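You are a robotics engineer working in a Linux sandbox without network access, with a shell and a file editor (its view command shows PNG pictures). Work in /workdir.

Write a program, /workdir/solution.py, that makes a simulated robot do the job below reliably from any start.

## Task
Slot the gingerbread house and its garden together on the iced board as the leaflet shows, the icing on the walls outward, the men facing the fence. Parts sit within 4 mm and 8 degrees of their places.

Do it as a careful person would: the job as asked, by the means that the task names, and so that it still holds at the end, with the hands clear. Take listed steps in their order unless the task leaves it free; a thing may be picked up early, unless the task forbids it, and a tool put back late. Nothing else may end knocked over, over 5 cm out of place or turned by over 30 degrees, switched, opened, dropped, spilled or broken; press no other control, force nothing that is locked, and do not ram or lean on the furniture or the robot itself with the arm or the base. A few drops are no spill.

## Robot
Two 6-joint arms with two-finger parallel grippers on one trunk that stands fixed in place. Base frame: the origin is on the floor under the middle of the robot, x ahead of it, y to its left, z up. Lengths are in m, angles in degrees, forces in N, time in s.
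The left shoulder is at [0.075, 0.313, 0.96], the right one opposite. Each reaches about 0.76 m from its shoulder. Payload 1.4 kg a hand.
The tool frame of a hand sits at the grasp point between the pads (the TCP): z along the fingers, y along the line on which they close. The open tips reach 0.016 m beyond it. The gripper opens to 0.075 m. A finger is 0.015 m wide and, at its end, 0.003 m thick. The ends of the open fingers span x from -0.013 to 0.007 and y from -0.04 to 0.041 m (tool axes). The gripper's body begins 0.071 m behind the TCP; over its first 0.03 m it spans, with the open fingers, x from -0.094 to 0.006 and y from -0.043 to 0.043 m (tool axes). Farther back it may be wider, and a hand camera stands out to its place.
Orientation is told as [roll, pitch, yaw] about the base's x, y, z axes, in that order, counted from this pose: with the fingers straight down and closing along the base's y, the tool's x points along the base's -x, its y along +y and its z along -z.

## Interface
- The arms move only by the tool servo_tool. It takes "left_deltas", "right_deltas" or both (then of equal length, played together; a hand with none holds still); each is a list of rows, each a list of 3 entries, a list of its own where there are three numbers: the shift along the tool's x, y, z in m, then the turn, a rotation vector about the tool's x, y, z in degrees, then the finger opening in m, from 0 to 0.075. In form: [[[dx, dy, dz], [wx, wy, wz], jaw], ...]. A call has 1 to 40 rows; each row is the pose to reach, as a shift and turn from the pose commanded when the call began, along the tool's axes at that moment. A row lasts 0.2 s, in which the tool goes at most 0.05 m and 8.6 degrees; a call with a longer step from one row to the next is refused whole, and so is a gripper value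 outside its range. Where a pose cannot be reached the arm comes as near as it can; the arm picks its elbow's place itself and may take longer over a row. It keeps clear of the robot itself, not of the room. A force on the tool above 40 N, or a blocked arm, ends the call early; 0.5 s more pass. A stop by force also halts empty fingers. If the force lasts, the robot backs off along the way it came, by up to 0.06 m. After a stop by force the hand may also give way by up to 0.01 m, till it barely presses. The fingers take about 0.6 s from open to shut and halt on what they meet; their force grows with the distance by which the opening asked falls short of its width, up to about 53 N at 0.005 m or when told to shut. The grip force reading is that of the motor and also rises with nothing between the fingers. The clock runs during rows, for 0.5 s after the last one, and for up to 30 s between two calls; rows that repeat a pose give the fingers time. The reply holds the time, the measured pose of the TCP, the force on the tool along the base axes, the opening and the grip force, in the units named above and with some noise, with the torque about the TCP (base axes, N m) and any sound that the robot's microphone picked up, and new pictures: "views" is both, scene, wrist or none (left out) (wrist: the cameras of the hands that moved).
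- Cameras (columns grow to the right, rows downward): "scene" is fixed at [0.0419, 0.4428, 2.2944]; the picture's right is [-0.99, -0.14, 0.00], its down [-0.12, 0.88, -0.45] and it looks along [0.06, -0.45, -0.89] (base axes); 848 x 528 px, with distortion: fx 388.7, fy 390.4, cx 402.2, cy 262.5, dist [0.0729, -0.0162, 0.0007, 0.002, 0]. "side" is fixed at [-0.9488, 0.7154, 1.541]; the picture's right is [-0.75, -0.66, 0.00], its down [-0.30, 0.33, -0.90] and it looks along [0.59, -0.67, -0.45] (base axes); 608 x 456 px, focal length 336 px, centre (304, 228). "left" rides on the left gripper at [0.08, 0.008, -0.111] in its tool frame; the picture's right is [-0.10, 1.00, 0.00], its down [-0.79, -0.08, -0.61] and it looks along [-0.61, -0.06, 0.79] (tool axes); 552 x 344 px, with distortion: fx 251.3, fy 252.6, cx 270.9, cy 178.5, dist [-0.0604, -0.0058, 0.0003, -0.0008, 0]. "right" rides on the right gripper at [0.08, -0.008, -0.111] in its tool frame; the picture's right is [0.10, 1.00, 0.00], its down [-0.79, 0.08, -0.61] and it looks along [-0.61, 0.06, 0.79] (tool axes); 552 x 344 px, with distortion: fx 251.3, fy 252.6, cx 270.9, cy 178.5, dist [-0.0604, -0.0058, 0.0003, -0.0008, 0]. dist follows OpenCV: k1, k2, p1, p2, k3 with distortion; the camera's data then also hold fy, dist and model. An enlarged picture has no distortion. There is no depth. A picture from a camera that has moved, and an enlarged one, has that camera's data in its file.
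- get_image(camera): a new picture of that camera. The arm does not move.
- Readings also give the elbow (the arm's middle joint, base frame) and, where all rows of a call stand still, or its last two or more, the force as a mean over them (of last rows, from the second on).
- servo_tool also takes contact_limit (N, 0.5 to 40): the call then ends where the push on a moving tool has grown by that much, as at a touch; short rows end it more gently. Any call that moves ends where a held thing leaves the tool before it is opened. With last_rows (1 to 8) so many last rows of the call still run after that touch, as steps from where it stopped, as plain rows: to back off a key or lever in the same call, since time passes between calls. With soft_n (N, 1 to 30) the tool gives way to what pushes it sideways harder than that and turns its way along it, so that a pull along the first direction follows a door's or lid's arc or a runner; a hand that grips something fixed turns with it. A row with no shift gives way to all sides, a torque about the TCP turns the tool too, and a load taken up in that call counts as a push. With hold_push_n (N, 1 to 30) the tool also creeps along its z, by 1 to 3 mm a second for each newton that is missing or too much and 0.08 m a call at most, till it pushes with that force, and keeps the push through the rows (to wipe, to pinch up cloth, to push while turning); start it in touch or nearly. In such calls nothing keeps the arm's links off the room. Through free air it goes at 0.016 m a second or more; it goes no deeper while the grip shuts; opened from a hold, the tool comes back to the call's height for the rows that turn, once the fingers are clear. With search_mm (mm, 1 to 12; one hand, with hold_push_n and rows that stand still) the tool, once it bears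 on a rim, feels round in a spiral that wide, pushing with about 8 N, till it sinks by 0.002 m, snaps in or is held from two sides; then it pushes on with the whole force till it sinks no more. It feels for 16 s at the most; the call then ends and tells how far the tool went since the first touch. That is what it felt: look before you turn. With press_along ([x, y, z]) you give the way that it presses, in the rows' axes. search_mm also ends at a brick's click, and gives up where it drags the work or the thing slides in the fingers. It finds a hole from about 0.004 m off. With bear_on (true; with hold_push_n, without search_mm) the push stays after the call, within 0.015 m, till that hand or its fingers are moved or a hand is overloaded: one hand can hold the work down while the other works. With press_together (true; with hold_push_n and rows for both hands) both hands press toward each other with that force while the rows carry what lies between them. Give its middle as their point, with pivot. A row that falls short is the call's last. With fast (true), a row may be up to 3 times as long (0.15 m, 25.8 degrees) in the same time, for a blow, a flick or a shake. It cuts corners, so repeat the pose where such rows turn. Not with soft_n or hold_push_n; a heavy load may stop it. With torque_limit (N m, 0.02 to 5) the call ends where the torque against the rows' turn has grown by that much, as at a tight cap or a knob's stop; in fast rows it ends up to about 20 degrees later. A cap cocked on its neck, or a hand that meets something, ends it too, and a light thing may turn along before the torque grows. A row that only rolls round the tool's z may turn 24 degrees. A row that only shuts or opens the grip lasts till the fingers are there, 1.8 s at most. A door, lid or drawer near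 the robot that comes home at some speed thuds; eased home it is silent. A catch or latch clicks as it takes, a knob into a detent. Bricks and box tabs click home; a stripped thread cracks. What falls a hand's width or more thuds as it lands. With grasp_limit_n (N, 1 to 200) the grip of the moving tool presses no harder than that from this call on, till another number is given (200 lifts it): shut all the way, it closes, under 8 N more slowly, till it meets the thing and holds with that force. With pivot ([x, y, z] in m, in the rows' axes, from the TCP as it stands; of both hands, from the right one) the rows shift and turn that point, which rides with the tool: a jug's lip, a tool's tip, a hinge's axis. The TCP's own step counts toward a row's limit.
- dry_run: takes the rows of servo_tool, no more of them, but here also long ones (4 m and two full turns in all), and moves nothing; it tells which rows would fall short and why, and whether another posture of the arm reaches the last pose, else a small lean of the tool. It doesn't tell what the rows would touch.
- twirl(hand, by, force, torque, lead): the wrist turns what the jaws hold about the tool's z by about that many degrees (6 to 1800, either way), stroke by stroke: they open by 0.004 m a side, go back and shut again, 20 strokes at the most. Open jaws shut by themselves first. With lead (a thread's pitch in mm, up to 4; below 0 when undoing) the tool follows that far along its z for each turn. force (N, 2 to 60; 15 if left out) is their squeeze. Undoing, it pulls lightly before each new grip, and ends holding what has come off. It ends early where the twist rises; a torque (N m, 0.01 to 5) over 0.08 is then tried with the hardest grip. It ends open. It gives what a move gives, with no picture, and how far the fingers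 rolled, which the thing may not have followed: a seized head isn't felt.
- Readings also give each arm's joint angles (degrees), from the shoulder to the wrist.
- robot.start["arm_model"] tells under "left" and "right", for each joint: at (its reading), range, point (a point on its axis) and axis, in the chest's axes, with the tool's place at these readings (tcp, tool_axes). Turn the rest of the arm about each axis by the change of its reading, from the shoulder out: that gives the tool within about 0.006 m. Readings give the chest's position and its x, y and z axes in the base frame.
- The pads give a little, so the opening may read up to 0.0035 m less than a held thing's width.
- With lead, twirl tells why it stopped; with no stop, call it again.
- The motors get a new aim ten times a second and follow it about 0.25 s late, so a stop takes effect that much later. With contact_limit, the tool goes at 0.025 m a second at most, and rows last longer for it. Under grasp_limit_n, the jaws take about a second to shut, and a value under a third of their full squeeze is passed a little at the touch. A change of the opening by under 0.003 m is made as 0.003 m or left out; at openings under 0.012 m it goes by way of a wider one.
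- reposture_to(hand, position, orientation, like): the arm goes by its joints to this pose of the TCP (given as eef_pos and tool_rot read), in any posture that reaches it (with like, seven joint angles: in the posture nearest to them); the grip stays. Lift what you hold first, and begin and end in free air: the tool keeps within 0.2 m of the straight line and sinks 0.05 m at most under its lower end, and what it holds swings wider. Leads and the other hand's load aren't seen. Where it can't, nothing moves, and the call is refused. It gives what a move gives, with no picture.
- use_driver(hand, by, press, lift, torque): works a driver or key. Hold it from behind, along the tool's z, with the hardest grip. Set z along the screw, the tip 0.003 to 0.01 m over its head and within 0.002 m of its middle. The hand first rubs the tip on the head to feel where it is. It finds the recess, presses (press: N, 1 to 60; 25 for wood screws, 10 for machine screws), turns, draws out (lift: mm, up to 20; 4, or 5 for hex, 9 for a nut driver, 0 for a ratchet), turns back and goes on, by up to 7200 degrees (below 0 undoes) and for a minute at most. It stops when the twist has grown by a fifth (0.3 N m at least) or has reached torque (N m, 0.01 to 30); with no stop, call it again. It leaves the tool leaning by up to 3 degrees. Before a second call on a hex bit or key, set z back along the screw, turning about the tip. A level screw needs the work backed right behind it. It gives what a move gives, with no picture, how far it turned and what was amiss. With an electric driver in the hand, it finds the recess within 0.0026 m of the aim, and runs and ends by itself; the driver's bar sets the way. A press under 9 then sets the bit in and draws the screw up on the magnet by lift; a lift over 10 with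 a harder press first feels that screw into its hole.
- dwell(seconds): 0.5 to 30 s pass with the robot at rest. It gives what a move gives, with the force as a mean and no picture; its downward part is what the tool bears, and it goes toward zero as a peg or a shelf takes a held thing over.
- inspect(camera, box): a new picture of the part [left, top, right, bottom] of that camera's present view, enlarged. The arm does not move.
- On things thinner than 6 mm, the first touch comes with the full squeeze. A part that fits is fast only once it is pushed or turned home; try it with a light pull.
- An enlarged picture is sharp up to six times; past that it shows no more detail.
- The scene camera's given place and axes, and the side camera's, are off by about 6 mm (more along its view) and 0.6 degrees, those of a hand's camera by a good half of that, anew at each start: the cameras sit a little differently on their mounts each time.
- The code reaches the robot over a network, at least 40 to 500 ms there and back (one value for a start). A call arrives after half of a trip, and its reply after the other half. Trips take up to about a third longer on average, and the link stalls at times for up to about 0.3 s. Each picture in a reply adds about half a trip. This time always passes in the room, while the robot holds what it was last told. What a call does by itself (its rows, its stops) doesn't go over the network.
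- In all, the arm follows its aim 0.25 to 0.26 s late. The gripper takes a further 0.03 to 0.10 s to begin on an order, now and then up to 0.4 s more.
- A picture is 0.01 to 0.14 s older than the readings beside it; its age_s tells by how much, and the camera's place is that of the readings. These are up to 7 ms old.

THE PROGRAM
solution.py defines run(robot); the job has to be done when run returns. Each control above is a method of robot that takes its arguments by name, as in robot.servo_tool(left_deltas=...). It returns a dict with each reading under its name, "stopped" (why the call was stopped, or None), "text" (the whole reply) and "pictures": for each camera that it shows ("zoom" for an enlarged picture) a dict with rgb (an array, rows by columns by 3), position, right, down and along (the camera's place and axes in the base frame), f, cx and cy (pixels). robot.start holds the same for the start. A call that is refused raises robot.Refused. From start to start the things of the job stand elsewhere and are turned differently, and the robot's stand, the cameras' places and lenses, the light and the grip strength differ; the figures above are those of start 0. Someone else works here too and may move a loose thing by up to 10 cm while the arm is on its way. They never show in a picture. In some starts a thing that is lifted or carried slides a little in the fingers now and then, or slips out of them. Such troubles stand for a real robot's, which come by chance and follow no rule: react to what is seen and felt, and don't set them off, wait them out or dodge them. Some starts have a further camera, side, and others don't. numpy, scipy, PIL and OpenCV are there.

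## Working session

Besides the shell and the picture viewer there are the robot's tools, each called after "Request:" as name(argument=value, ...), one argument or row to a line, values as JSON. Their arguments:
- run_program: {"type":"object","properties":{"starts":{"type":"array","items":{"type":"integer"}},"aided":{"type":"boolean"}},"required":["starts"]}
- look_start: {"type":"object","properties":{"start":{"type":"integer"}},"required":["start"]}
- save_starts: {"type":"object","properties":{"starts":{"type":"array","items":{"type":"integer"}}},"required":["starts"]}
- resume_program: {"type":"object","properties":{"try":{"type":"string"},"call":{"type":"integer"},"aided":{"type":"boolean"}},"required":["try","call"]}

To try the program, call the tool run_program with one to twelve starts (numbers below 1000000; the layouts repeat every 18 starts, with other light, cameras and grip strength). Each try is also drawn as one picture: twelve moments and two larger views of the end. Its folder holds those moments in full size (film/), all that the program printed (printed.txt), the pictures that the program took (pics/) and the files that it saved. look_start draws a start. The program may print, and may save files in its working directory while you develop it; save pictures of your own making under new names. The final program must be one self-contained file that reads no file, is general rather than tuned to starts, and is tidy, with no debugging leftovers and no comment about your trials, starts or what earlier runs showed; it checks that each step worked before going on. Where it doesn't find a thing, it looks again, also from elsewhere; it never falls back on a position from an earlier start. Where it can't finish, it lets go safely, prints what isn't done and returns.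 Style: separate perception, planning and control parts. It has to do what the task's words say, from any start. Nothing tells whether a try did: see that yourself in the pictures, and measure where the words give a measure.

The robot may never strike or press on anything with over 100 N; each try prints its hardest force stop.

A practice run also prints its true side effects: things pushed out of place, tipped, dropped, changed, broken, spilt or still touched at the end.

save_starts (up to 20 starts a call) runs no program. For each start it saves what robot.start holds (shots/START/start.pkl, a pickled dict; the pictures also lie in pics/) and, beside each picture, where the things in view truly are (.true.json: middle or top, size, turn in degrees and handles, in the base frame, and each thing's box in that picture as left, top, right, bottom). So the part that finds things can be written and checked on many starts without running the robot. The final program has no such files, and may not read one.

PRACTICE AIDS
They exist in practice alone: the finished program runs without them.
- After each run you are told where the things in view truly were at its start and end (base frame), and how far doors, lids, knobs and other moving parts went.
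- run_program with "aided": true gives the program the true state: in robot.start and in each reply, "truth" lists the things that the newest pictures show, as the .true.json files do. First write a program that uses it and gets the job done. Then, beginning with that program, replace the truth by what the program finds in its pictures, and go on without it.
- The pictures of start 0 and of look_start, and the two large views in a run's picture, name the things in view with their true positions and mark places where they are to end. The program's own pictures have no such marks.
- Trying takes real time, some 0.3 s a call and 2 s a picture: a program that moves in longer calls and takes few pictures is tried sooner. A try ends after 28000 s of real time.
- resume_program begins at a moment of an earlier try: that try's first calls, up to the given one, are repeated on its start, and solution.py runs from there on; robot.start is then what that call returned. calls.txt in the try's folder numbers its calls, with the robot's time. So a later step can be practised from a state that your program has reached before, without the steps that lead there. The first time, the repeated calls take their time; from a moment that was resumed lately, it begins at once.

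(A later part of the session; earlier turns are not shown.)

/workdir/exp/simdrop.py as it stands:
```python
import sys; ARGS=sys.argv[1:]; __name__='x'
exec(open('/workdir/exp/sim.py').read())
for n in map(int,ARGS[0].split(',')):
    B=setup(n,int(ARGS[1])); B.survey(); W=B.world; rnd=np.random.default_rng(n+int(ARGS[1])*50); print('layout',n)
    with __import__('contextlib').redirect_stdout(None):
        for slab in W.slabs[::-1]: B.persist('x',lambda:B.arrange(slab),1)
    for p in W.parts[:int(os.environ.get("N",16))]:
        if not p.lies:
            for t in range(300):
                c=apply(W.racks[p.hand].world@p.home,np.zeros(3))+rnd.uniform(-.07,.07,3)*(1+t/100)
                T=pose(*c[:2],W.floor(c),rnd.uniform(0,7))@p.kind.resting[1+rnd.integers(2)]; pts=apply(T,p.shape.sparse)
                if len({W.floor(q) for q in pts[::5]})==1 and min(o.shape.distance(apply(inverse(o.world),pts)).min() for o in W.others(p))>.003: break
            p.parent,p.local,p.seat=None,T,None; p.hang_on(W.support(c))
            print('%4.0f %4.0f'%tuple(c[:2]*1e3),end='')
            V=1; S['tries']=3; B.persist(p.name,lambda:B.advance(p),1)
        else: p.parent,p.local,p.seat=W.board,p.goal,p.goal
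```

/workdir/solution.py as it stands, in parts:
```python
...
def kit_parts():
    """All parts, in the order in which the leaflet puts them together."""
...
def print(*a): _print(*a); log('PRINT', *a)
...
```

View /workdir/v/a.png

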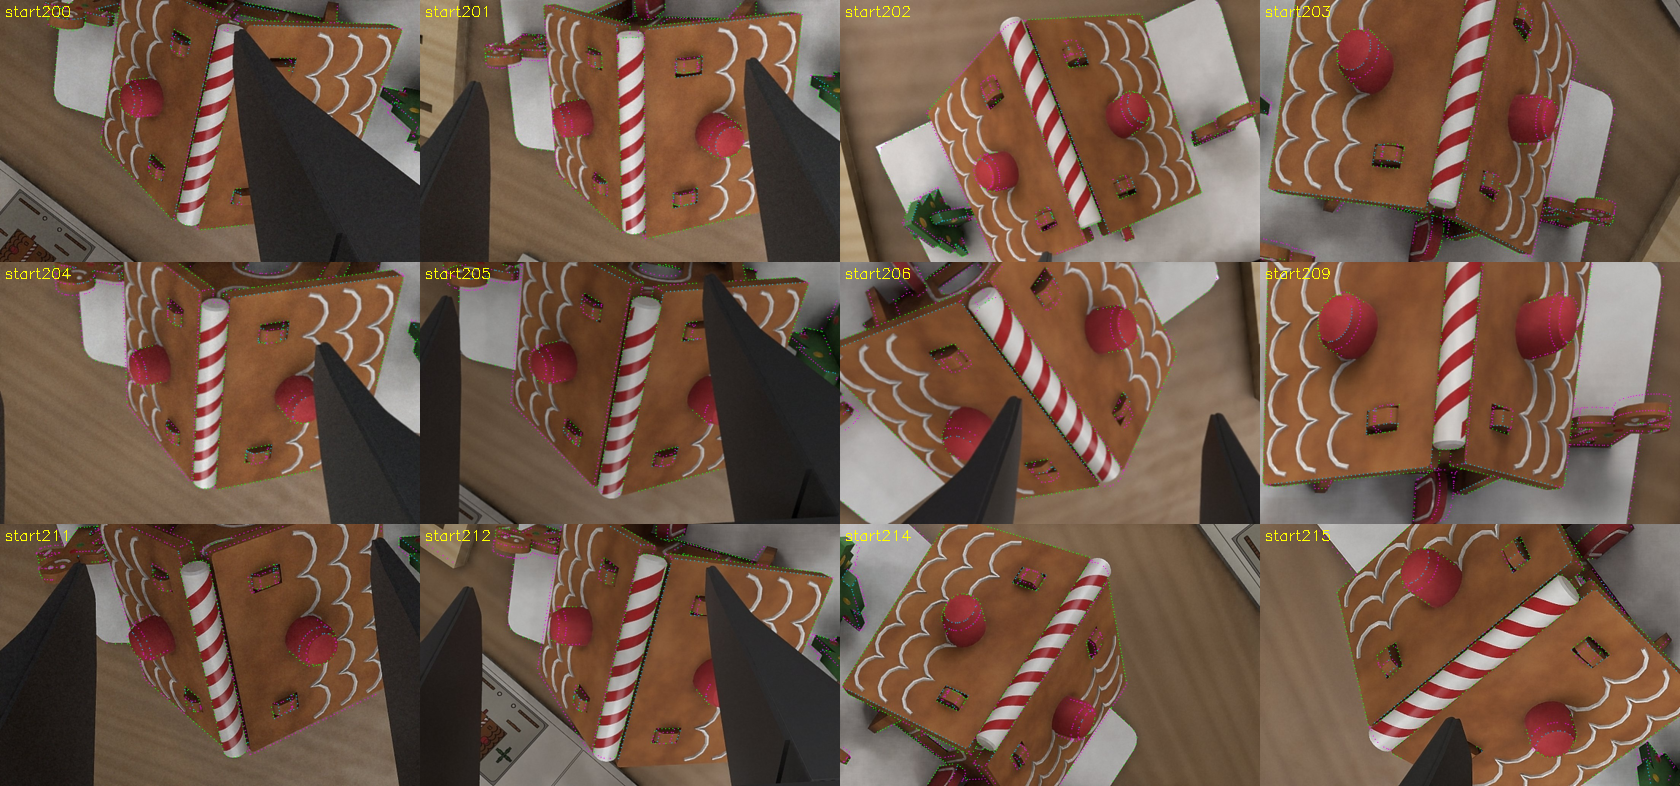

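```bash
cd /workdir && cat src/[a-y]_*.py > solution.py && cp -r src src_035 && python -c "
import solution as s
print(len(s.kit_parts()))" && wc -l solution.py && grep -n -E 'open\(|pickle|imwrite|TODO|start [0-9]|print\(' solution.py; OMP_NUM_THREADS=1 timeout 500 python -u exp/sim.py 0,9 2>&1 | tail -8 | cut -c1-200; OMP_NUM_THREADS=1 N=1 timeout 200 python -u exp/simdrop.py 1 3 2>&1 | tail -8 | cut -c1-200
```

```text
16
2840 solution.py
2373:                print(f"{what}: {setback}")
2840:    print("Not done: " + ", ".join(part.name for part in undone) if undone else "All parts are in their places.")
layout 0
  right rack     h ['r(-5,-115)t0 6/6'] room 11 marg 16 miss 0 0s
  left rack      h ['l(5,-115)t0 6/6'] room 11 marg 17 miss 0 0s
  board          h ['l(-40,40)t-15 9/9'] room 25 marg 20 miss 0 0s
  left rack      h ['l(5,-88)t0 6/6'] room 40 marg 23 miss 0 0s
  right rack     h ['r(-5,-88)t0 6/6'] room 40 marg 17 miss 0 0s
layout 9
  board          h ['r(0,40)t0 17/17'] room 40 marg 10 miss 0 0s
layout 1
 611  264  door gable     score 10 lean 35 open 75 h ['l:edge9', '>r:std m33/33 e25 2s'] room 18 marg 11 miss 0 face 85 vis 94 slants 2 smarg 13 sroom 24 rel 31 4s
```

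Request:
run_program(
  starts=[306,307,315,316,318,321,326,328,330,335,337,340],
)

```text
start 306: the program ran to its end; ended at 1445 s after 841 calls; force stops 0; side effects: none; picture: runs/035_start306/film.png
truly, at the start (base frame, m): iced cake board middle [0.447, 0.038, 0.752], turned -87.0 degrees; door gable middle [0.564, 0.375, 0.807], turned -90.0 degrees; window gable middle [0.561, -0.329, 0.807], turned -94.0 degrees; gingerbread wall middle [0.504, 0.375, 0.781], turned -90.0 degrees; gingerbread wall middle [0.501, -0.325, 0.781], turned -94.0 degrees; gingerbread door middle [0.449, 0.305, 0.774], turned -90.0 degrees; short tree biscuit middle [0.564, 0.26, 0.779], turned -90.0 degrees; tall tree biscuit middle [0.569, -0.214, 0.788], turned -94.0 degrees; gingerbread man middle [0.504, 0.26, 0.784], turned -90.0 degrees; gingerbread man middle [0.509, -0.21, 0.784], turned -94.0 degrees; gingerbread fence middle [0.449, 0.39, 0.768], turned -90.0 degrees; gingerbread fence middle [0.445, -0.336, 0.768], turned -94.0 degrees; short peppermint stick middle [0.449, 0.24, 0.775], turned -90.0 degrees; short peppermint stick middle [0.455, -0.186, 0.775], turned -94.0 degrees; gingerbread roof middle [0.374, 0.375, 0.769], turned -90.0 degrees; gingerbread roof middle [0.322, -0.351, 0.769], turned 27.0 degrees
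truly, at the end (base frame, m): iced cake board middle [0.371, -0.001, 0.752], turned -78.0 degrees; door gable middle [0.375, -0.001, 0.814], turned -77.0 degrees; window gable middle [0.445, 0.015, 0.814], turned 103.0 degrees; gingerbread wall middle [0.403, 0.045, 0.8], turned -168.0 degrees; gingerbread wall middle [0.42, -0.033, 0.8], turned 12.0 degrees; gingerbread door middle [0.359, -0.024, 0.781], turned 12.0 degrees; short tree biscuit middle [0.381, 0.111, 0.786], turned -78.0 degrees; tall tree biscuit middle [0.382, 0.11, 0.807], turned -168.0 degrees; gingerbread man middle [0.312, 0.057, 0.791], turned -78.0 degrees; gingerbread man middle [0.415, -0.103, 0.791], turned -78.0 degrees; gingerbread fence middle [0.263, 0.065, 0.775], turned -78.0 degrees; gingerbread fence middle [0.302, -0.107, 0.775], turned -78.0 degrees; short peppermint stick middle [0.277, 0.006, 0.782], turned -137.0 degrees; short peppermint stick middle [0.289, -0.048, 0.782], turned -63.0 degrees; gingerbread roof middle [0.401, 0.049, 0.857], turned 102.0 degrees; gingerbread roof middle [0.42, -0.035, 0.857], turned -78.0 degrees
board: the fingers have met something
right rack: the fingers have met something
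right rack: the fingers shut to 0 mm instead of 7
All parts are in their places.

start 307: the program ran to its end; ended at 1264 s after 715 calls; force stops 0; side effects: none; picture: runs/035_start307/film.png
truly, at the start (base frame, m): iced cake board middle [0.384, -0.027, 0.752], turned -88.0 degrees; door gable middle [0.514, 0.325, 0.807], turned -90.0 degrees; window gable middle [0.512, -0.389, 0.807], turned -89.0 degrees; gingerbread wall middle [0.454, 0.325, 0.781], turned -90.0 degrees; gingerbread wall middle [0.452, -0.389, 0.781], turned -89.0 degrees; gingerbread door middle [0.399, 0.255, 0.774], turned -90.0 degrees; short tree biscuit middle [0.514, 0.21, 0.779], turned -90.0 degrees; tall tree biscuit middle [0.511, -0.274, 0.788], turned -89.0 degrees; gingerbread man middle [0.454, 0.21, 0.784], turned -90.0 degrees; gingerbread man middle [0.451, -0.274, 0.784], turned -89.0 degrees; gingerbread fence middle [0.399, 0.34, 0.768], turned -90.0 degrees; gingerbread fence middle [0.398, -0.405, 0.768], turned -89.0 degrees; short peppermint stick middle [0.399, 0.19, 0.775], turned -90.0 degrees; short peppermint stick middle [0.396, -0.255, 0.775], turned -89.0 degrees; gingerbread roof middle [0.324, 0.325, 0.769], turned -90.0 degrees; gingerbread roof middle [0.323, -0.391, 0.769], turned -89.0 degrees
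truly, at the end (base frame, m): iced cake board middle [0.366, -0.045, 0.752], turned -71.0 degrees; door gable middle [0.37, -0.044, 0.814], turned -71.0 degrees; window gable middle [0.438, -0.021, 0.814], turned 109.0 degrees; gingerbread wall middle [0.392, 0.006, 0.8], turned -161.0 degrees; gingerbread wall middle [0.418, -0.071, 0.8], turned 19.0 degrees; gingerbread door middle [0.357, -0.068, 0.781], turned -161.0 degrees; short tree biscuit middle [0.365, 0.068, 0.786], turned -71.0 degrees; tall tree biscuit middle [0.366, 0.069, 0.807], turned 19.0 degrees; gingerbread man middle [0.302, 0.007, 0.791], turned -71.0 degrees; gingerbread man middle [0.421, -0.141, 0.791], turned -71.0 degrees; gingerbread fence middle [0.253, 0.009, 0.775], turned -71.0 degrees; gingerbread fence middle [0.31, -0.158, 0.775], turned -71.0 degrees; short peppermint stick middle [0.272, -0.048, 0.782], turned -131.0 degrees; short peppermint stick middle [0.29, -0.101, 0.782], turned -57.0 degrees; gingerbread roof middle [0.39, 0.008, 0.857], turned 109.0 degrees; gingerbread roof middle [0.418, -0.073, 0.857], turned -71.0 degrees
All parts are in their places.

start 315: the program ran to its end; ended at 1398 s after 866 calls; force stops 0; side effects: none; picture: runs/035_start315/film.png
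truly, at the start (base frame, m): iced cake board middle [0.396, -0.035, 0.752], turned -172.0 degrees; door gable middle [0.514, 0.325, 0.807], turned -90.0 degrees; window gable middle [0.499, -0.366, 0.807], turned -89.0 degrees; gingerbread wall middle [0.454, 0.325, 0.781], turned -90.0 degrees; gingerbread wall middle [0.439, -0.367, 0.781], turned -89.0 degrees; gingerbread door middle [0.399, 0.255, 0.774], turned -90.0 degrees; short tree biscuit middle [0.514, 0.21, 0.779], turned -90.0 degrees; tall tree biscuit middle [0.496, -0.251, 0.788], turned -89.0 degrees; gingerbread man middle [0.454, 0.21, 0.784], turned -90.0 degrees; gingerbread man middle [0.436, -0.252, 0.784], turned -89.0 degrees; gingerbread fence middle [0.399, 0.34, 0.768], turned -90.0 degrees; gingerbread fence middle [0.384, -0.384, 0.768], turned -89.0 degrees; short peppermint stick middle [0.399, 0.19, 0.775], turned -90.0 degrees; short peppermint stick middle [0.38, -0.234, 0.775], turned -89.0 degrees; gingerbread roof middle [0.324, 0.325, 0.769], turned -90.0 degrees; gingerbread roof middle [0.31, -0.358, 0.769], turned -173.0 degrees
truly, at the end (base frame, m): iced cake board middle [0.371, -0.028, 0.752], turned -75.0 degrees; door gable middle [0.375, -0.026, 0.814], turned -75.0 degrees; window gable middle [0.444, -0.008, 0.815], turned 105.0 degrees; gingerbread wall middle [0.4, 0.022, 0.8], turned -165.0 degrees; gingerbread wall middle [0.421, -0.056, 0.8], turned 15.0 degrees; gingerbread door middle [0.36, -0.05, 0.781], turned -165.0 degrees; short tree biscuit middle [0.378, 0.086, 0.786], turned -75.0 degrees; tall tree biscuit middle [0.378, 0.085, 0.807], turned 15.0 degrees; gingerbread man middle [0.31, 0.028, 0.791], turned -75.0 degrees; gingerbread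 man middle [0.417, -0.127, 0.791], turned -75.0 degrees; gingerbread fence middle [0.261, 0.034, 0.775], turned -75.0 degrees; gingerbread fence middle [0.307, -0.136, 0.775], turned -75.0 degrees; short peppermint stick middle [0.277, -0.024, 0.782], turned -134.0 degrees; short peppermint stick middle [0.291, -0.078, 0.782], turned -60.0 degrees; gingerbread roof middle [0.399, 0.025, 0.857], turned 105.0 degrees; gingerbread roof middle [0.42, -0.059, 0.857], turned -75.0 degrees
left roof: the left arm stopped (stopped in row 8 (left hand): the held thing left the tool; the commanded pose is now the measured one)
left roof: the left arm stopped (stopped in row 8 (left hand): the held thing left the tool; the commanded pose is now the measured one)
right roof: it does not go all the way in
All parts are in their places.

start 316: the program ran to its end; ended at 1791 s after 1041 calls; force stops 0; side effects: none; picture: runs/035_start316/film.png
truly, at the start (base frame, m): iced cake board middle [0.332, 0.061, 0.752], turned 180.0 degrees; door gable middle [0.464, 0.375, 0.807], turned -90.0 degrees; window gable middle [0.467, -0.3, 0.807], turned -87.0 degrees; gingerbread wall middle [0.404, 0.375, 0.781], turned -90.0 degrees; gingerbread wall middle [0.407, -0.303, 0.781], turned -87.0 degrees; gingerbread door middle [0.349, 0.305, 0.774], turned -90.0 degrees; short tree biscuit middle [0.464, 0.26, 0.779], turned -90.0 degrees; tall tree biscuit middle [0.461, -0.185, 0.788], turned -87.0 degrees; gingerbread man middle [0.404, 0.26, 0.784], turned -90.0 degrees; gingerbread man middle [0.401, -0.188, 0.784], turned -87.0 degrees; gingerbread fence middle [0.349, 0.39, 0.768], turned -90.0 degrees; gingerbread fence middle [0.353, -0.321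, 0.768], turned -87.0 degrees; short peppermint stick middle [0.349, 0.24, 0.775], turned -90.0 degrees; short peppermint stick middle [0.345, -0.171, 0.775], turned -87.0 degrees; gingerbread roof middle [0.274, 0.375, 0.769], turned -90.0 degrees; gingerbread roof middle [0.225, -0.294, 0.769], turned 88.0 degrees
truly, at the end (base frame, m): iced cake board middle [0.373, 0.001, 0.752], turned -71.0 degrees; door gable middle [0.376, 0.002, 0.814], turned -71.0 degrees; window gable middle [0.445, 0.025, 0.814], turned 109.0 degrees; gingerbread wall middle [0.397, 0.051, 0.8], turned -161.0 degrees; gingerbread wall middle [0.423, -0.025, 0.8], turned 19.0 degrees; gingerbread door middle [0.363, -0.022, 0.781], turned 19.0 degrees; short tree biscuit middle [0.372, 0.114, 0.786], turned -71.0 degrees; tall tree biscuit middle [0.373, 0.113, 0.807], turned -163.0 degrees; gingerbread man middle [0.309, 0.052, 0.791], turned -72.0 degrees; gingerbread man middle [0.426, -0.096, 0.791], turned -71.0 degrees; gingerbread fence middle [0.26, 0.055, 0.775], turned -71.0 degrees; gingerbread fence middle [0.316, -0.112, 0.775], turned -72.0 degrees; short peppermint stick middle [0.279, -0.002, 0.782], turned -131.0 degrees; short peppermint stick middle [0.296, -0.055, 0.782], turned -47.0 degrees; gingerbread roof middle [0.397, 0.055, 0.857], turned 109.0 degrees; gingerbread roof middle [0.424, -0.027, 0.857], turned -71.0 degrees
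door gable: it does not go in
right roof: the right arm stopped (stopped in row 12 (right hand): the held thing left the tool; the commanded pose is now the measured one)
short tree: the fingers have met something
short tree: the fingers have met something
short tree: the fingers have met something
short tree: the fingers have met something
left fence: it does not go all the way in
All parts are in their places.

start 318: the program ran to its end; ended at 2686 s after 1403 calls; force stops 0; side effects: none; picture: runs/035_start318/film.png
truly, at the start (base frame, m): iced cake board middle [0.328, -0.015, 0.752], turned -178.0 degrees; door gable middle [0.464, 0.325, 0.807], turned -90.0 degrees; window gable middle [0.442, -0.391, 0.807], turned -104.0 degrees; gingerbread wall middle [0.404, 0.325, 0.781], turned -90.0 degrees; gingerbread wall middle [0.384, -0.377, 0.781], turned -104.0 degrees; gingerbread door middle [0.349, 0.255, 0.774], turned -90.0 degrees; short tree biscuit middle [0.464, 0.21, 0.779], turned -90.0 degrees; tall tree biscuit middle [0.47, -0.28, 0.788], turned -104.0 degrees; gingerbread man middle [0.404, 0.21, 0.784], turned -90.0 degrees; gingerbread man middle [0.412, -0.265, 0.784], turned -104.0 degrees; gingerbread fence middle [0.349, 0.34, 0.768], turned -90.0 degrees; gingerbread fence middle [0.327, -0.378, 0.768], turned -104.0 degrees; short peppermint stick middle [0.349, 0.19, 0.775], turned -90.0 degrees; short peppermint stick middle [0.363, -0.232, 0.775], turned -104.0 degrees; gingerbread roof middle [0.27, 0.382, 0.769], turned -162.0 degrees; gingerbread roof middle [0.225, -0.408, 0.769], turned 172.0 degrees
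truly, at the end (base frame, m): iced cake board middle [0.376, -0.021, 0.752], turned -71.0 degrees; door gable middle [0.381, -0.019, 0.814], turned -71.0 degrees; window gable middle [0.448, 0.004, 0.814], turned 109.0 degrees; gingerbread wall middle [0.402, 0.03, 0.8], turned -161.0 degrees; gingerbread wall middle [0.428, -0.047, 0.8], turned 19.0 degrees; gingerbread door middle [0.366, -0.045, 0.781], turned -160.0 degrees; short tree biscuit middle [0.375, 0.092, 0.786], turned -71.0 degrees; tall tree biscuit middle [0.376, 0.092, 0.807], turned -162.0 degrees; gingerbread man middle [0.311, 0.03, 0.791], turned -71.0 degrees; gingerbread man middle [0.429, -0.117, 0.791], turned -71.0 degrees; gingerbread fence middle [0.262, 0.033, 0.775], turned -71.0 degrees; gingerbread fence middle [0.319, -0.134, 0.775], turned -71.0 degrees; short peppermint stick middle [0.282, -0.024, 0.782], turned -131.0 degrees; short peppermint stick middle [0.3, -0.077, 0.782], turned -71.0 degrees; gingerbread roof middle [0.4, 0.033, 0.857], turned 109.0 degrees; gingerbread roof middle [0.429, -0.048, 0.857], turned -71.0 degrees
door gable: the left arm stopped (stopped in row 8 (left hand): the held thing left the tool; the commanded pose is now the measured one)
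right wall: it does not go in
left wall: no grip reaches it
tall tree: it does not go in
tall tree: it does not go in
tall tree: it does not go in
tall tree: it does not go in
tall tree: it does not go in
tall tree: it does not go in
tall tree: it does not go in
tall tree: it does not go in
tall tree: it does not go in
All parts are in their places.

start 321: the program ran to its end; ended at 1431 s after 793 calls; force stops 0; side effects: none; picture: runs/035_start321/film.png
truly, at the start (base frame, m): iced cake board middle [0.343, 0.038, 0.752], turned -14.0 degrees; door gable middle [0.464, 0.375, 0.807], turned -90.0 degrees; window gable middle [0.455, -0.319, 0.807], turned -91.0 degrees; gingerbread wall middle [0.404, 0.375, 0.781], turned -90.0 degrees; gingerbread wall middle [0.395, -0.318, 0.781], turned -91.0 degrees; gingerbread door middle [0.349, 0.305, 0.774], turned -90.0 degrees; short tree biscuit middle [0.464, 0.26, 0.779], turned -90.0 degrees; tall tree biscuit middle [0.457, -0.204, 0.788], turned -91.0 degrees; gingerbread man middle [0.404, 0.26, 0.784], turned -90.0 degrees; gingerbread man middle [0.397, -0.203, 0.784], turned -91.0 degrees; gingerbread fence middle [0.349, 0.39, 0.768], turned -90.0 degrees; gingerbread fence middle [0.34, -0.332, 0.768], turned -91.0 degrees; short peppermint stick middle [0.349, 0.24, 0.775], turned -90.0 degrees; short peppermint stick middle [0.342, -0.182, 0.775], turned -91.0 degrees; gingerbread roof middle [0.274, 0.375, 0.769], turned -90.0 degrees; gingerbread roof middle [0.252, -0.359, 0.769], turned -90.0 degrees
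truly, at the end (base frame, m): iced cake board middle [0.369, 0.034, 0.752], turned -69.0 degrees; door gable middle [0.374, 0.036, 0.814], turned -69.0 degrees; window gable middle [0.441, 0.061, 0.814], turned 111.0 degrees; gingerbread wall middle [0.393, 0.087, 0.8], turned -159.0 degrees; gingerbread wall middle [0.423, 0.011, 0.8], turned 21.0 degrees; gingerbread door middle [0.36, 0.011, 0.781], turned 22.0 degrees; short tree biscuit middle [0.363, 0.147, 0.786], turned -69.0 degrees; tall tree biscuit middle [0.364, 0.147, 0.807], turned -160.0 degrees; gingerbread man middle [0.303, 0.083, 0.791], turned -68.0 degrees; gingerbread man middle [0.427, -0.059, 0.791], turned -69.0 degrees; gingerbread fence middle [0.254, 0.084, 0.775], turned -69.0 degrees; gingerbread fence middle [0.318, -0.08, 0.775], turned -69.0 degrees; short peppermint stick middle [0.275, 0.028, 0.783], turned -129.0 degrees; short peppermint stick middle [0.296, -0.025, 0.782], turned -67.0 degrees; gingerbread roof middle [0.392, 0.089, 0.857], turned 111.0 degrees; gingerbread roof middle [0.422, 0.008, 0.857], turned -69.0 degrees
All parts are in their places.

start 326: the program ran to its end; ended at 1277 s after 610 calls; force stops 0; side effects: none; picture: runs/035_start326/film.png
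truly, at the start (base frame, m): iced cake board middle [0.404, 0.038, 0.752], turned -85.0 degrees; door gable middle [0.464, 0.375, 0.807], turned -90.0 degrees; window gable middle [0.444, -0.312, 0.807], turned -80.0 degrees; gingerbread wall middle [0.404, 0.375, 0.781], turned -90.0 degrees; gingerbread wall middle [0.385, -0.323, 0.781], turned -80.0 degrees; gingerbread door middle [0.349, 0.305, 0.774], turned -90.0 degrees; short tree biscuit middle [0.464, 0.26, 0.779], turned -90.0 degrees; tall tree biscuit middle [0.424, -0.199, 0.788], turned -80.0 degrees; gingerbread man middle [0.404, 0.26, 0.784], turned -90.0 degrees; gingerbread man middle [0.365, -0.209, 0.784], turned -80.0 degrees; gingerbread fence middle [0.349, 0.39, 0.768], turned -90.0 degrees; gingerbread fence middle [0.334, -0.347, 0.768], turned -80.0 degrees; short peppermint stick middle [0.349, 0.24, 0.775], turned -90.0 degrees; short peppermint stick middle [0.307, -0.199, 0.775], turned -80.0 degrees; gingerbread roof middle [0.268, 0.428, 0.769], turned 101.0 degrees; gingerbread roof middle [0.223, -0.345, 0.769], turned 11.0 degrees
truly, at the end (base frame, m): iced cake board middle [0.365, 0.02, 0.752], turned -74.0 degrees; door gable middle [0.369, 0.02, 0.814], turned -74.0 degrees; window gable middle [0.438, 0.041, 0.814], turned 106.0 degrees; gingerbread wall middle [0.393, 0.07, 0.8], turned -164.0 degrees; gingerbread wall middle [0.414, -0.008, 0.8], turned 16.0 degrees; gingerbread door middle [0.354, -0.002, 0.781], turned 16.0 degrees; short tree biscuit middle [0.464, 0.26, 0.779], turned -90.0 degrees; tall tree biscuit middle [0.445, -0.314, 0.764], turned -81.0 degrees; gingerbread man middle [0.404, 0.26, 0.784], turned -90.0 degrees; gingerbread man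 middle [0.468, -0.2, 0.756], turned -54.0 degrees; gingerbread fence middle [0.349, 0.39, 0.768], turned -90.0 degrees; gingerbread fence middle [0.334, -0.347, 0.768], turned -80.0 degrees; short peppermint stick middle [0.349, 0.24, 0.775], turned -90.0 degrees; short peppermint stick middle [0.382, -0.283, 0.763], turned -139.0 degrees; gingerbread roof middle [0.391, 0.072, 0.857], turned 106.0 degrees; gingerbread roof middle [0.415, -0.011, 0.857], turned -74.0 degrees
ridge stick: it does not go in
ridge stick: it does not go in
ridge stick: it does not go in
ridge stick: it does not go in
ridge stick: no grip reaches it
ridge stick: it is nowhere to be seen
ridge stick: no grip reaches it
ridge stick: no grip reaches it
ridge stick: no grip reaches it
ridge stick: no grip reaches it
ridge stick: no grip reaches it
Not done: ridge stick, short tree, tall tree, left man, right man, left fence, right fence, left post, right post

start 328: the program ran to its end; ended at 1376 s after 811 calls; force stops 0; side effects: none; picture: runs/035_start328/film.png
truly, at the start (base frame, m): iced cake board middle [0.428, 0.06, 0.752], turned 180.0 degrees; door gable middle [0.514, 0.375, 0.807], turned -90.0 degrees; window gable middle [0.475, -0.327, 0.807], turned -92.0 degrees; gingerbread wall middle [0.454, 0.375, 0.781], turned -90.0 degrees; gingerbread wall middle [0.415, -0.324, 0.781], turned -92.0 degrees; gingerbread door middle [0.399, 0.305, 0.774], turned -90.0 degrees; short tree biscuit middle [0.514, 0.26, 0.779], turned -90.0 degrees; tall tree biscuit middle [0.48, -0.212, 0.788], turned -92.0 degrees; gingerbread man middle [0.454, 0.26, 0.784], turned -90.0 degrees; gingerbread man middle [0.42, -0.209, 0.784], turned -92.0 degrees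; gingerbread fence middle [0.399, 0.39, 0.768], turned -90.0 degrees; gingerbread fence middle [0.359, -0.337, 0.768], turned -92.0 degrees; short peppermint stick middle [0.399, 0.24, 0.775], turned -90.0 degrees; short peppermint stick middle [0.366, -0.187, 0.775], turned -92.0 degrees; gingerbread roof middle [0.315, 0.446, 0.769], turned 33.0 degrees; gingerbread roof middle [0.27, -0.339, 0.769], turned 34.0 degrees
truly, at the end (base frame, m): iced cake board middle [0.358, 0.016, 0.752], turned -73.0 degrees; door gable middle [0.362, 0.017, 0.814], turned -74.0 degrees; window gable middle [0.431, 0.037, 0.814], turned 106.0 degrees; gingerbread wall middle [0.384, 0.065, 0.8], turned -163.0 degrees; gingerbread wall middle [0.409, -0.012, 0.8], turned 16.0 degrees; gingerbread door middle [0.347, -0.008, 0.781], turned 17.0 degrees; short tree biscuit middle [0.36, 0.129, 0.786], turned -73.0 degrees; tall tree biscuit middle [0.36, 0.129, 0.807], turned -164.0 degrees; gingerbread man middle [0.295, 0.07, 0.791], turned -73.0 degrees; gingerbread man middle [0.408, -0.083, 0.791], turned -74.0 degrees; gingerbread fence middle [0.247, 0.075, 0.775], turned -73.0 degrees; gingerbread fence middle [0.297, -0.095, 0.775], turned -73.0 degrees; short peppermint stick middle [0.263, 0.017, 0.782], turned -133.0 degrees; short peppermint stick middle [0.28, -0.037, 0.782], turned -58.0 degrees; gingerbread roof middle [0.383, 0.068, 0.857], turned 106.0 degrees; gingerbread roof middle [0.408, -0.014, 0.857], turned -74.0 degrees
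All parts are in their places.

start 330: the program ran to its end; ended at 1658 s after 909 calls; force stops 0; side effects: none; picture: runs/035_start330/film.png
truly, at the start (base frame, m): iced cake board middle [0.484, -0.084, 0.752], turned 12.0 degrees; door gable middle [0.614, 0.275, 0.807], turned -90.0 degrees; window gable middle [0.595, -0.415, 0.807], turned -91.0 degrees; gingerbread wall middle [0.554, 0.275, 0.781], turned -90.0 degrees; gingerbread wall middle [0.535, -0.414, 0.781], turned -91.0 degrees; gingerbread door middle [0.499, 0.205, 0.774], turned -90.0 degrees; short tree biscuit middle [0.614, 0.16, 0.779], turned -90.0 degrees; tall tree biscuit middle [0.597, -0.3, 0.788], turned -91.0 degrees; gingerbread man middle [0.554, 0.16, 0.784], turned -90.0 degrees; gingerbread man middle [0.537, -0.299, 0.784], turned -91.0 degrees; gingerbread fence middle [0.499, 0.29, 0.768], turned -90.0 degrees; gingerbread fence middle [0.48, -0.428, 0.768], turned -91.0 degrees; short peppermint stick middle [0.499, 0.14, 0.775], turned -90.0 degrees; short peppermint stick middle [0.482, -0.278, 0.775], turned -91.0 degrees; gingerbread roof middle [0.416, 0.36, 0.767], turned 5.0 degrees; gingerbread roof middle [0.363, -0.47, 0.769], turned 148.0 degrees
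truly, at the end (base frame, m): iced cake board middle [0.381, -0.047, 0.752], turned -69.0 degrees; door gable middle [0.385, -0.046, 0.814], turned -69.0 degrees; window gable middle [0.452, -0.02, 0.814], turned 111.0 degrees; gingerbread wall middle [0.405, 0.004, 0.8], turned -159.0 degrees; gingerbread wall middle [0.434, -0.07, 0.8], turned 21.0 degrees; gingerbread door middle [0.372, -0.071, 0.781], turned -158.0 degrees; short tree biscuit middle [0.375, 0.065, 0.786], turned -69.0 degrees; tall tree biscuit middle [0.374, 0.065, 0.807], turned 20.0 degrees; gingerbread man middle [0.314, 0.002, 0.791], turned -69.0 degrees; gingerbread man middle [0.439, -0.141, 0.791], turned -69.0 degrees; gingerbread fence middle [0.265, 0.002, 0.775], turned -69.0 degrees; gingerbread fence middle [0.329, -0.161, 0.775], turned -69.0 degrees; short peppermint stick middle [0.287, -0.054, 0.782], turned -128.0 degrees; short peppermint stick middle [0.307, -0.106, 0.782], turned -53.0 degrees; gingerbread roof middle [0.403, 0.007, 0.857], turned 111.0 degrees; gingerbread roof middle [0.433, -0.074, 0.857], turned -69.0 degrees
right rack: the fingers have met something
right rack: the fingers shut to 0 mm instead of 7
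All parts are in their places.

start 335: the program ran to its end; ended at 1692 s after 945 calls; force stops 0; side effects: none; picture: runs/035_start335/film.png
truly, at the start (base frame, m): iced cake board middle [0.463, -0.032, 0.752], turned -179.0 degrees; door gable middle [0.564, 0.325, 0.807], turned -90.0 degrees; window gable middle [0.563, -0.355, 0.807], turned -91.0 degrees; gingerbread wall middle [0.504, 0.325, 0.781], turned -90.0 degrees; gingerbread wall middle [0.503, -0.354, 0.781], turned -91.0 degrees; gingerbread door middle [0.449, 0.255, 0.774], turned -90.0 degrees; short tree biscuit middle [0.564, 0.21, 0.779], turned -90.0 degrees; tall tree biscuit middle [0.564, -0.24, 0.788], turned -91.0 degrees; gingerbread man middle [0.504, 0.21, 0.784], turned -90.0 degrees; gingerbread man middle [0.504, -0.239, 0.784], turned -91.0 degrees; gingerbread fence middle [0.449, 0.34, 0.768], turned -90.0 degrees; gingerbread fence middle [0.448, -0.368, 0.768], turned -91.0 degrees; short peppermint stick middle [0.449, 0.19, 0.775], turned -90.0 degrees; short peppermint stick middle [0.449, -0.218, 0.775], turned -91.0 degrees; gingerbread roof middle [0.374, 0.325, 0.769], turned -90.0 degrees; gingerbread roof middle [0.326, -0.336, 0.769], turned 9.0 degrees
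truly, at the end (base frame, m): iced cake board middle [0.372, -0.018, 0.752], turned -72.0 degrees; door gable middle [0.376, -0.017, 0.814], turned -71.0 degrees; window gable middle [0.444, 0.006, 0.814], turned 108.0 degrees; gingerbread wall middle [0.398, 0.033, 0.8], turned -162.0 degrees; gingerbread wall middle [0.424, -0.043, 0.8], turned 18.0 degrees; gingerbread door middle [0.362, -0.041, 0.781], turned -161.0 degrees; short tree biscuit middle [0.374, 0.096, 0.786], turned -72.0 degrees; tall tree biscuit middle [0.373, 0.096, 0.807], turned 18.0 degrees; gingerbread man middle [0.307, 0.033, 0.791], turned -71.0 degrees; gingerbread man middle [0.426, -0.114, 0.791], turned -71.0 degrees; gingerbread fence middle [0.259, 0.037, 0.775], turned -71.0 degrees; gingerbread fence middle [0.314, -0.131, 0.775], turned -72.0 degrees; short peppermint stick middle [0.278, -0.02, 0.784], turned -132.0 degrees; short peppermint stick middle [0.296, -0.073, 0.782], turned -57.0 degrees; gingerbread roof middle [0.397, 0.036, 0.857], turned 108.0 degrees; gingerbread roof middle [0.424, -0.046, 0.857], turned -72.0 degrees
right wall: it does not go in
right wall: it does not go in
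All parts are in their places.

start 337: the program ran to its end; ended at 1459 s after 849 calls; force stops 0; side effects: none; picture: runs/035_start337/film.png
truly, at the start (base frame, m): iced cake board middle [0.493, -0.126, 0.752], turned -16.0 degrees; door gable middle [0.614, 0.225, 0.807], turned -90.0 degrees; window gable middle [0.619, -0.468, 0.807], turned -90.0 degrees; gingerbread wall middle [0.554, 0.225, 0.781], turned -90.0 degrees; gingerbread wall middle [0.559, -0.468, 0.781], turned -90.0 degrees; gingerbread door middle [0.499, 0.155, 0.774], turned -90.0 degrees; short tree biscuit middle [0.614, 0.11, 0.779], turned -90.0 degrees; tall tree biscuit middle [0.619, -0.353, 0.788], turned -90.0 degrees; gingerbread man middle [0.554, 0.11, 0.784], turned -90.0 degrees; gingerbread man middle [0.559, -0.353, 0.784], turned -90.0 degrees; gingerbread fence middle [0.499, 0.24, 0.768], turned -90.0 degrees; gingerbread fence middle [0.504, -0.483, 0.768], turned -90.0 degrees; short peppermint stick middle [0.499, 0.09, 0.775], turned -90.0 degrees; short peppermint stick middle [0.504, -0.333, 0.775], turned -90.0 degrees; gingerbread roof middle [0.424, 0.225, 0.769], turned -90.0 degrees; gingerbread roof middle [0.411, -0.519, 0.769], turned 76.0 degrees
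truly, at the end (base frame, m): iced cake board middle [0.364, -0.074, 0.752], turned -68.0 degrees; door gable middle [0.368, -0.073, 0.814], turned -68.0 degrees; window gable middle [0.435, -0.046, 0.814], turned 112.0 degrees; gingerbread wall middle [0.387, -0.022, 0.8], turned -158.0 degrees; gingerbread wall middle [0.417, -0.097, 0.8], turned 22.0 degrees; gingerbread door middle [0.355, -0.098, 0.781], turned -158.0 degrees; short tree biscuit middle [0.357, 0.039, 0.786], turned -68.0 degrees; tall tree biscuit middle [0.358, 0.039, 0.807], turned 21.0 degrees; gingerbread man middle [0.296, -0.026, 0.791], turned -68.0 degrees; gingerbread man middle [0.423, -0.167, 0.791], turned -68.0 degrees; gingerbread fence middle [0.248, -0.026, 0.775], turned -68.0 degrees; gingerbread fence middle [0.314, -0.19, 0.775], turned -68.0 degrees; short peppermint stick middle [0.27, -0.082, 0.782], turned -128.0 degrees; short peppermint stick middle [0.291, -0.134, 0.783], turned -55.0 degrees; gingerbread roof middle [0.386, -0.02, 0.857], turned 112.0 degrees; gingerbread roof middle [0.418, -0.099, 0.857], turned -68.0 degrees
left rack: the fingers have met something
left rack: the fingers shut to 0 mm instead of 7
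All parts are in their places.

start 340: the program ran to its end; ended at 811 s after 504 calls; force stops 0; side effects: none; picture: runs/035_start340/film.png
truly, at the start (base frame, m): iced cake board middle [0.443, 0.089, 0.752], turned -87.0 degrees; door gable middle [0.514, 0.425, 0.807], turned -90.0 degrees; window gable middle [0.513, -0.262, 0.807], turned -89.0 degrees; gingerbread wall middle [0.454, 0.425, 0.781], turned -90.0 degrees; gingerbread wall middle [0.453, -0.263, 0.781], turned -89.0 degrees; gingerbread door middle [0.399, 0.355, 0.774], turned -90.0 degrees; short tree biscuit middle [0.514, 0.31, 0.779], turned -90.0 degrees; tall tree biscuit middle [0.511, -0.147, 0.788], turned -89.0 degrees; gingerbread man middle [0.454, 0.31, 0.784], turned -90.0 degrees; gingerbread man middle [0.451, -0.148, 0.784], turned -89.0 degrees; gingerbread fence middle [0.399, 0.44, 0.768], turned -90.0 degrees; gingerbread fence middle [0.398, -0.279, 0.768], turned -89.0 degrees; short peppermint stick middle [0.399, 0.29, 0.775], turned -90.0 degrees; short peppermint stick middle [0.396, -0.129, 0.775], turned -89.0 degrees; gingerbread roof middle [0.324, 0.425, 0.769], turned -90.0 degrees; gingerbread roof middle [0.273, -0.244, 0.769], turned 101.0 degrees
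truly, at the end (base frame, m): iced cake board middle [0.369, 0.042, 0.752], turned -73.0 degrees; door gable middle [0.372, 0.043, 0.814], turned -72.0 degrees; window gable middle [0.441, 0.064, 0.814], turned 107.0 degrees; gingerbread wall middle [0.395, 0.092, 0.8], turned -162.0 degrees; gingerbread wall middle [0.419, 0.015, 0.8], turned 19.0 degrees; gingerbread door middle [0.358, 0.019, 0.781], turned -163.0 degrees; short tree biscuit middle [0.514, 0.31, 0.779], turned -90.0 degrees; tall tree biscuit middle [0.513, -0.183, 0.788], turned -90.0 degrees; gingerbread man middle [0.454, 0.31, 0.784], turned -90.0 degrees; gingerbread man middle [0.453, -0.183, 0.784], turned -90.0 degrees; gingerbread fence middle [0.399, 0.44, 0.768], turned -90.0 degrees; gingerbread fence middle [0.398, -0.313, 0.768], turned -90.0 degrees; short peppermint stick middle [0.399, 0.29, 0.775], turned -90.0 degrees; short peppermint stick middle [0.398, -0.164, 0.775], turned -90.0 degrees; gingerbread roof middle [0.393, 0.094, 0.857], turned 107.0 degrees; gingerbread roof middle [0.418, 0.012, 0.857], turned -73.0 degrees
ridge stick: the fingers shut to 0 mm instead of 12
ridge stick: the fingers shut to 0 mm instead of 12
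ridge stick: the fingers shut to 0 mm instead of 12
ridge stick: the fingers shut to 0 mm instead of 12
ridge stick: the fingers shut to 0 mm instead of 12
ridge stick: the fingers shut to 0 mm instead of 12
Not done: ridge stick, short tree, tall tree, left man, right man, left fence, right fence, left post, right post
```

```bash
cd /workdir
ls runs/035_start340/pics | wc -l; ls runs/035_start340/pics | grep png | tail -30 | tr '\n' ' '; echo; tail -5 runs/035_start340/calls.txt | cut -c1-200
```

```text
258
434_zoom.png 437_right.png 438_zoom.png 450_right.png 451_zoom.png 453_right.png 454_zoom.png 456_right.png 467_right.png 468_zoom.png 471_right.png 472_zoom.png 474_right.png 485_right.png 486_zoom.png 488_right.png 489_zoom.png 491_right.png 503_right.png 504_zoom.png 506_right.png 507_zoom.png 509_right.png 520_right.png 521_zoom.png 523_right.png 524_zoom.png 526_right.png 538_right.png 552_right.png 
500 803.6 s servo_tool
501 804.9 s servo_tool
502 807.3 s servo_tool
503 807.5 s get_image
504 811.4 s servo_tool
```

View /workdir/runs/035_start340/film.png

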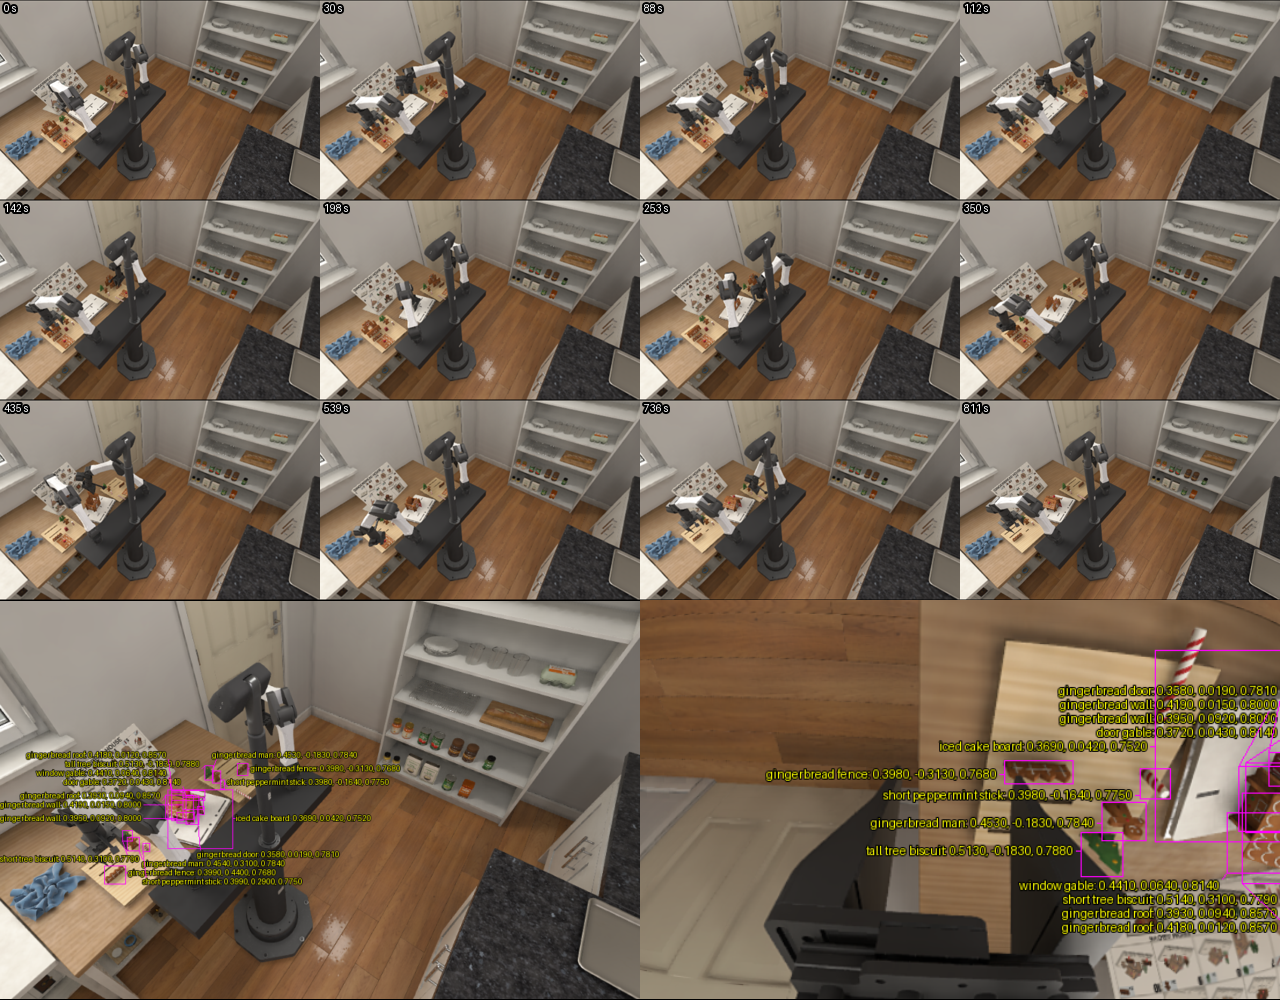

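View /workdir/runs/035_start326/film.png

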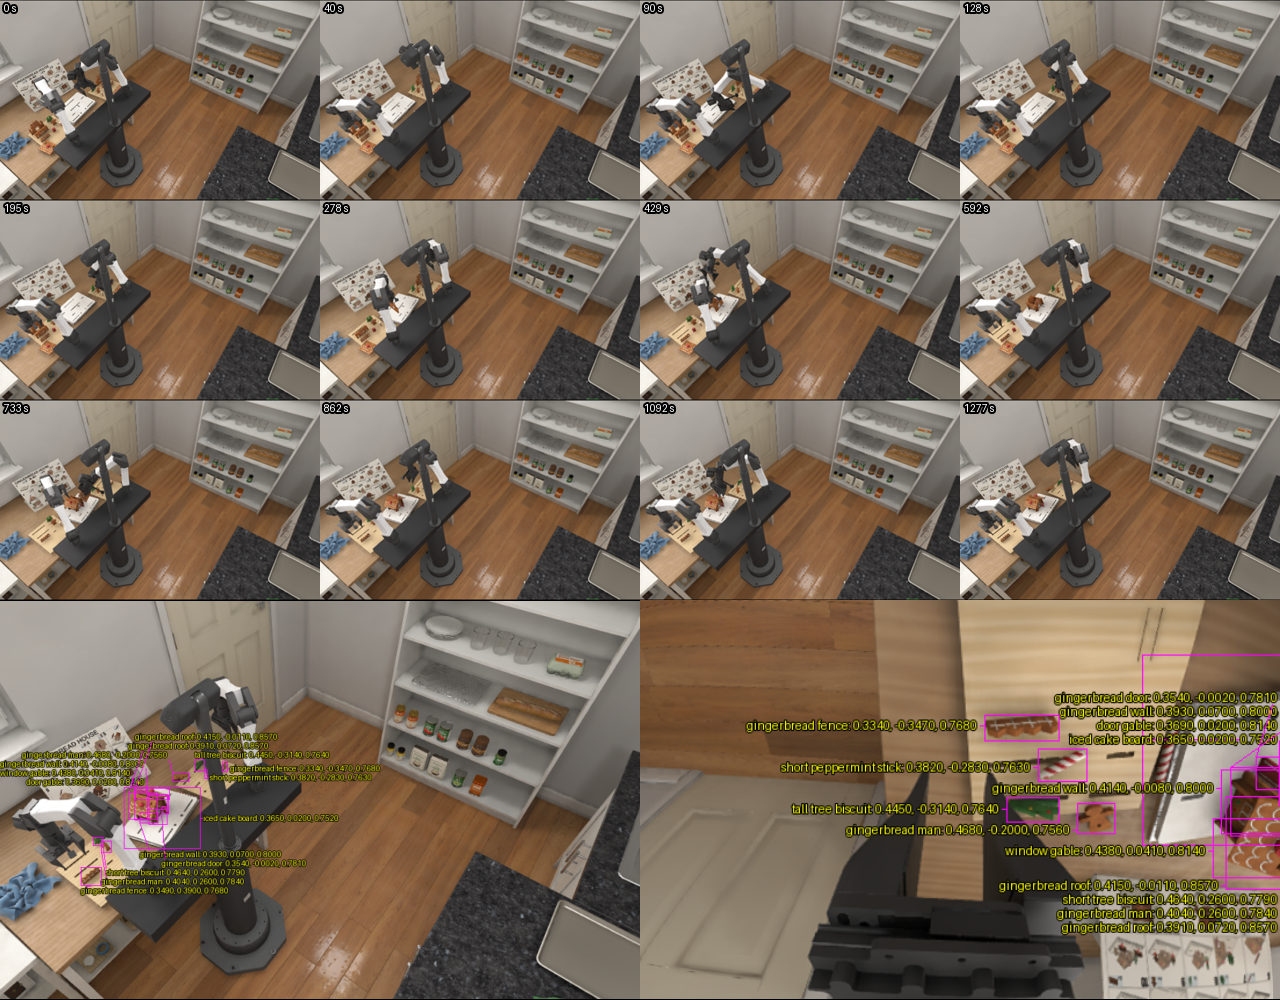

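```bash
cd /workdir && cat > pic.py <<'E'
import sys,glob,cv2,numpy as np
run=sorted(glob.glob('/workdir/runs/%s*'%sys.argv[1]))[0]; fs=[]
for n in sys.argv[2:]:
    a,b=(n.split('-')*2)[:2] if '-' not in n else n.split('-')
    fs+=[f for f in sorted(glob.glob(run+'/pics/*.png'),key=lambda f:int(f.split('/')[-1].split('_')[0])) if int(a)<=int(f.split('/')[-1].split('_')[0])<=int(b)]
cols=1 if len(fs)==1 else 2 if len(fs)<=4 else 3 if len(fs)<=9 else 4; w={1:1104,2:800,3:552,4:420}[cols]
ims=[cv2.resize(cv2.imread(f),(w,int(w*.623)),interpolation=cv2.INTER_AREA) for f in fs]
for i,f in zip(ims,fs): cv2.putText(i,f.split('/')[-1][:-4],(4,16),0,.5,(0,255,255),1)
while len(ims)%cols: ims.append(ims[0]*0)
cv2.imwrite('/workdir/v/a.png',np.vstack([np.hstack(ims[r:r+cols]) for r in range(0,len(ims),cols)]))
E
ls runs/035_start340/pics | grep png | sort -n | awk -F_ '$1>380' | tr '\n' ' '; python pic.py 035_start340 420-474
```

```text
383_right.png 384_left.png 385_zoom.png 389_right.png 390_zoom.png 393_right.png 394_zoom.png 410_left.png 411_right.png 412_zoom.png 415_right.png 423_right.png 429_right.png 430_zoom.png 433_left.png 434_zoom.png 437_right.png 438_zoom.png 450_right.png 451_zoom.png 453_right.png 454_zoom.png 456_right.png 467_right.png 468_zoom.png 471_right.png 472_zoom.png 474_right.png 485_right.png 486_zoom.png 488_right.png 489_zoom.png 491_right.png 503_right.png 504_zoom.png 506_right.png 507_zoom.png 509_right.png 520_right.png 521_zoom.png 523_right.png 524_zoom.png 526_right.png 538_right.png 552_right.png 
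```

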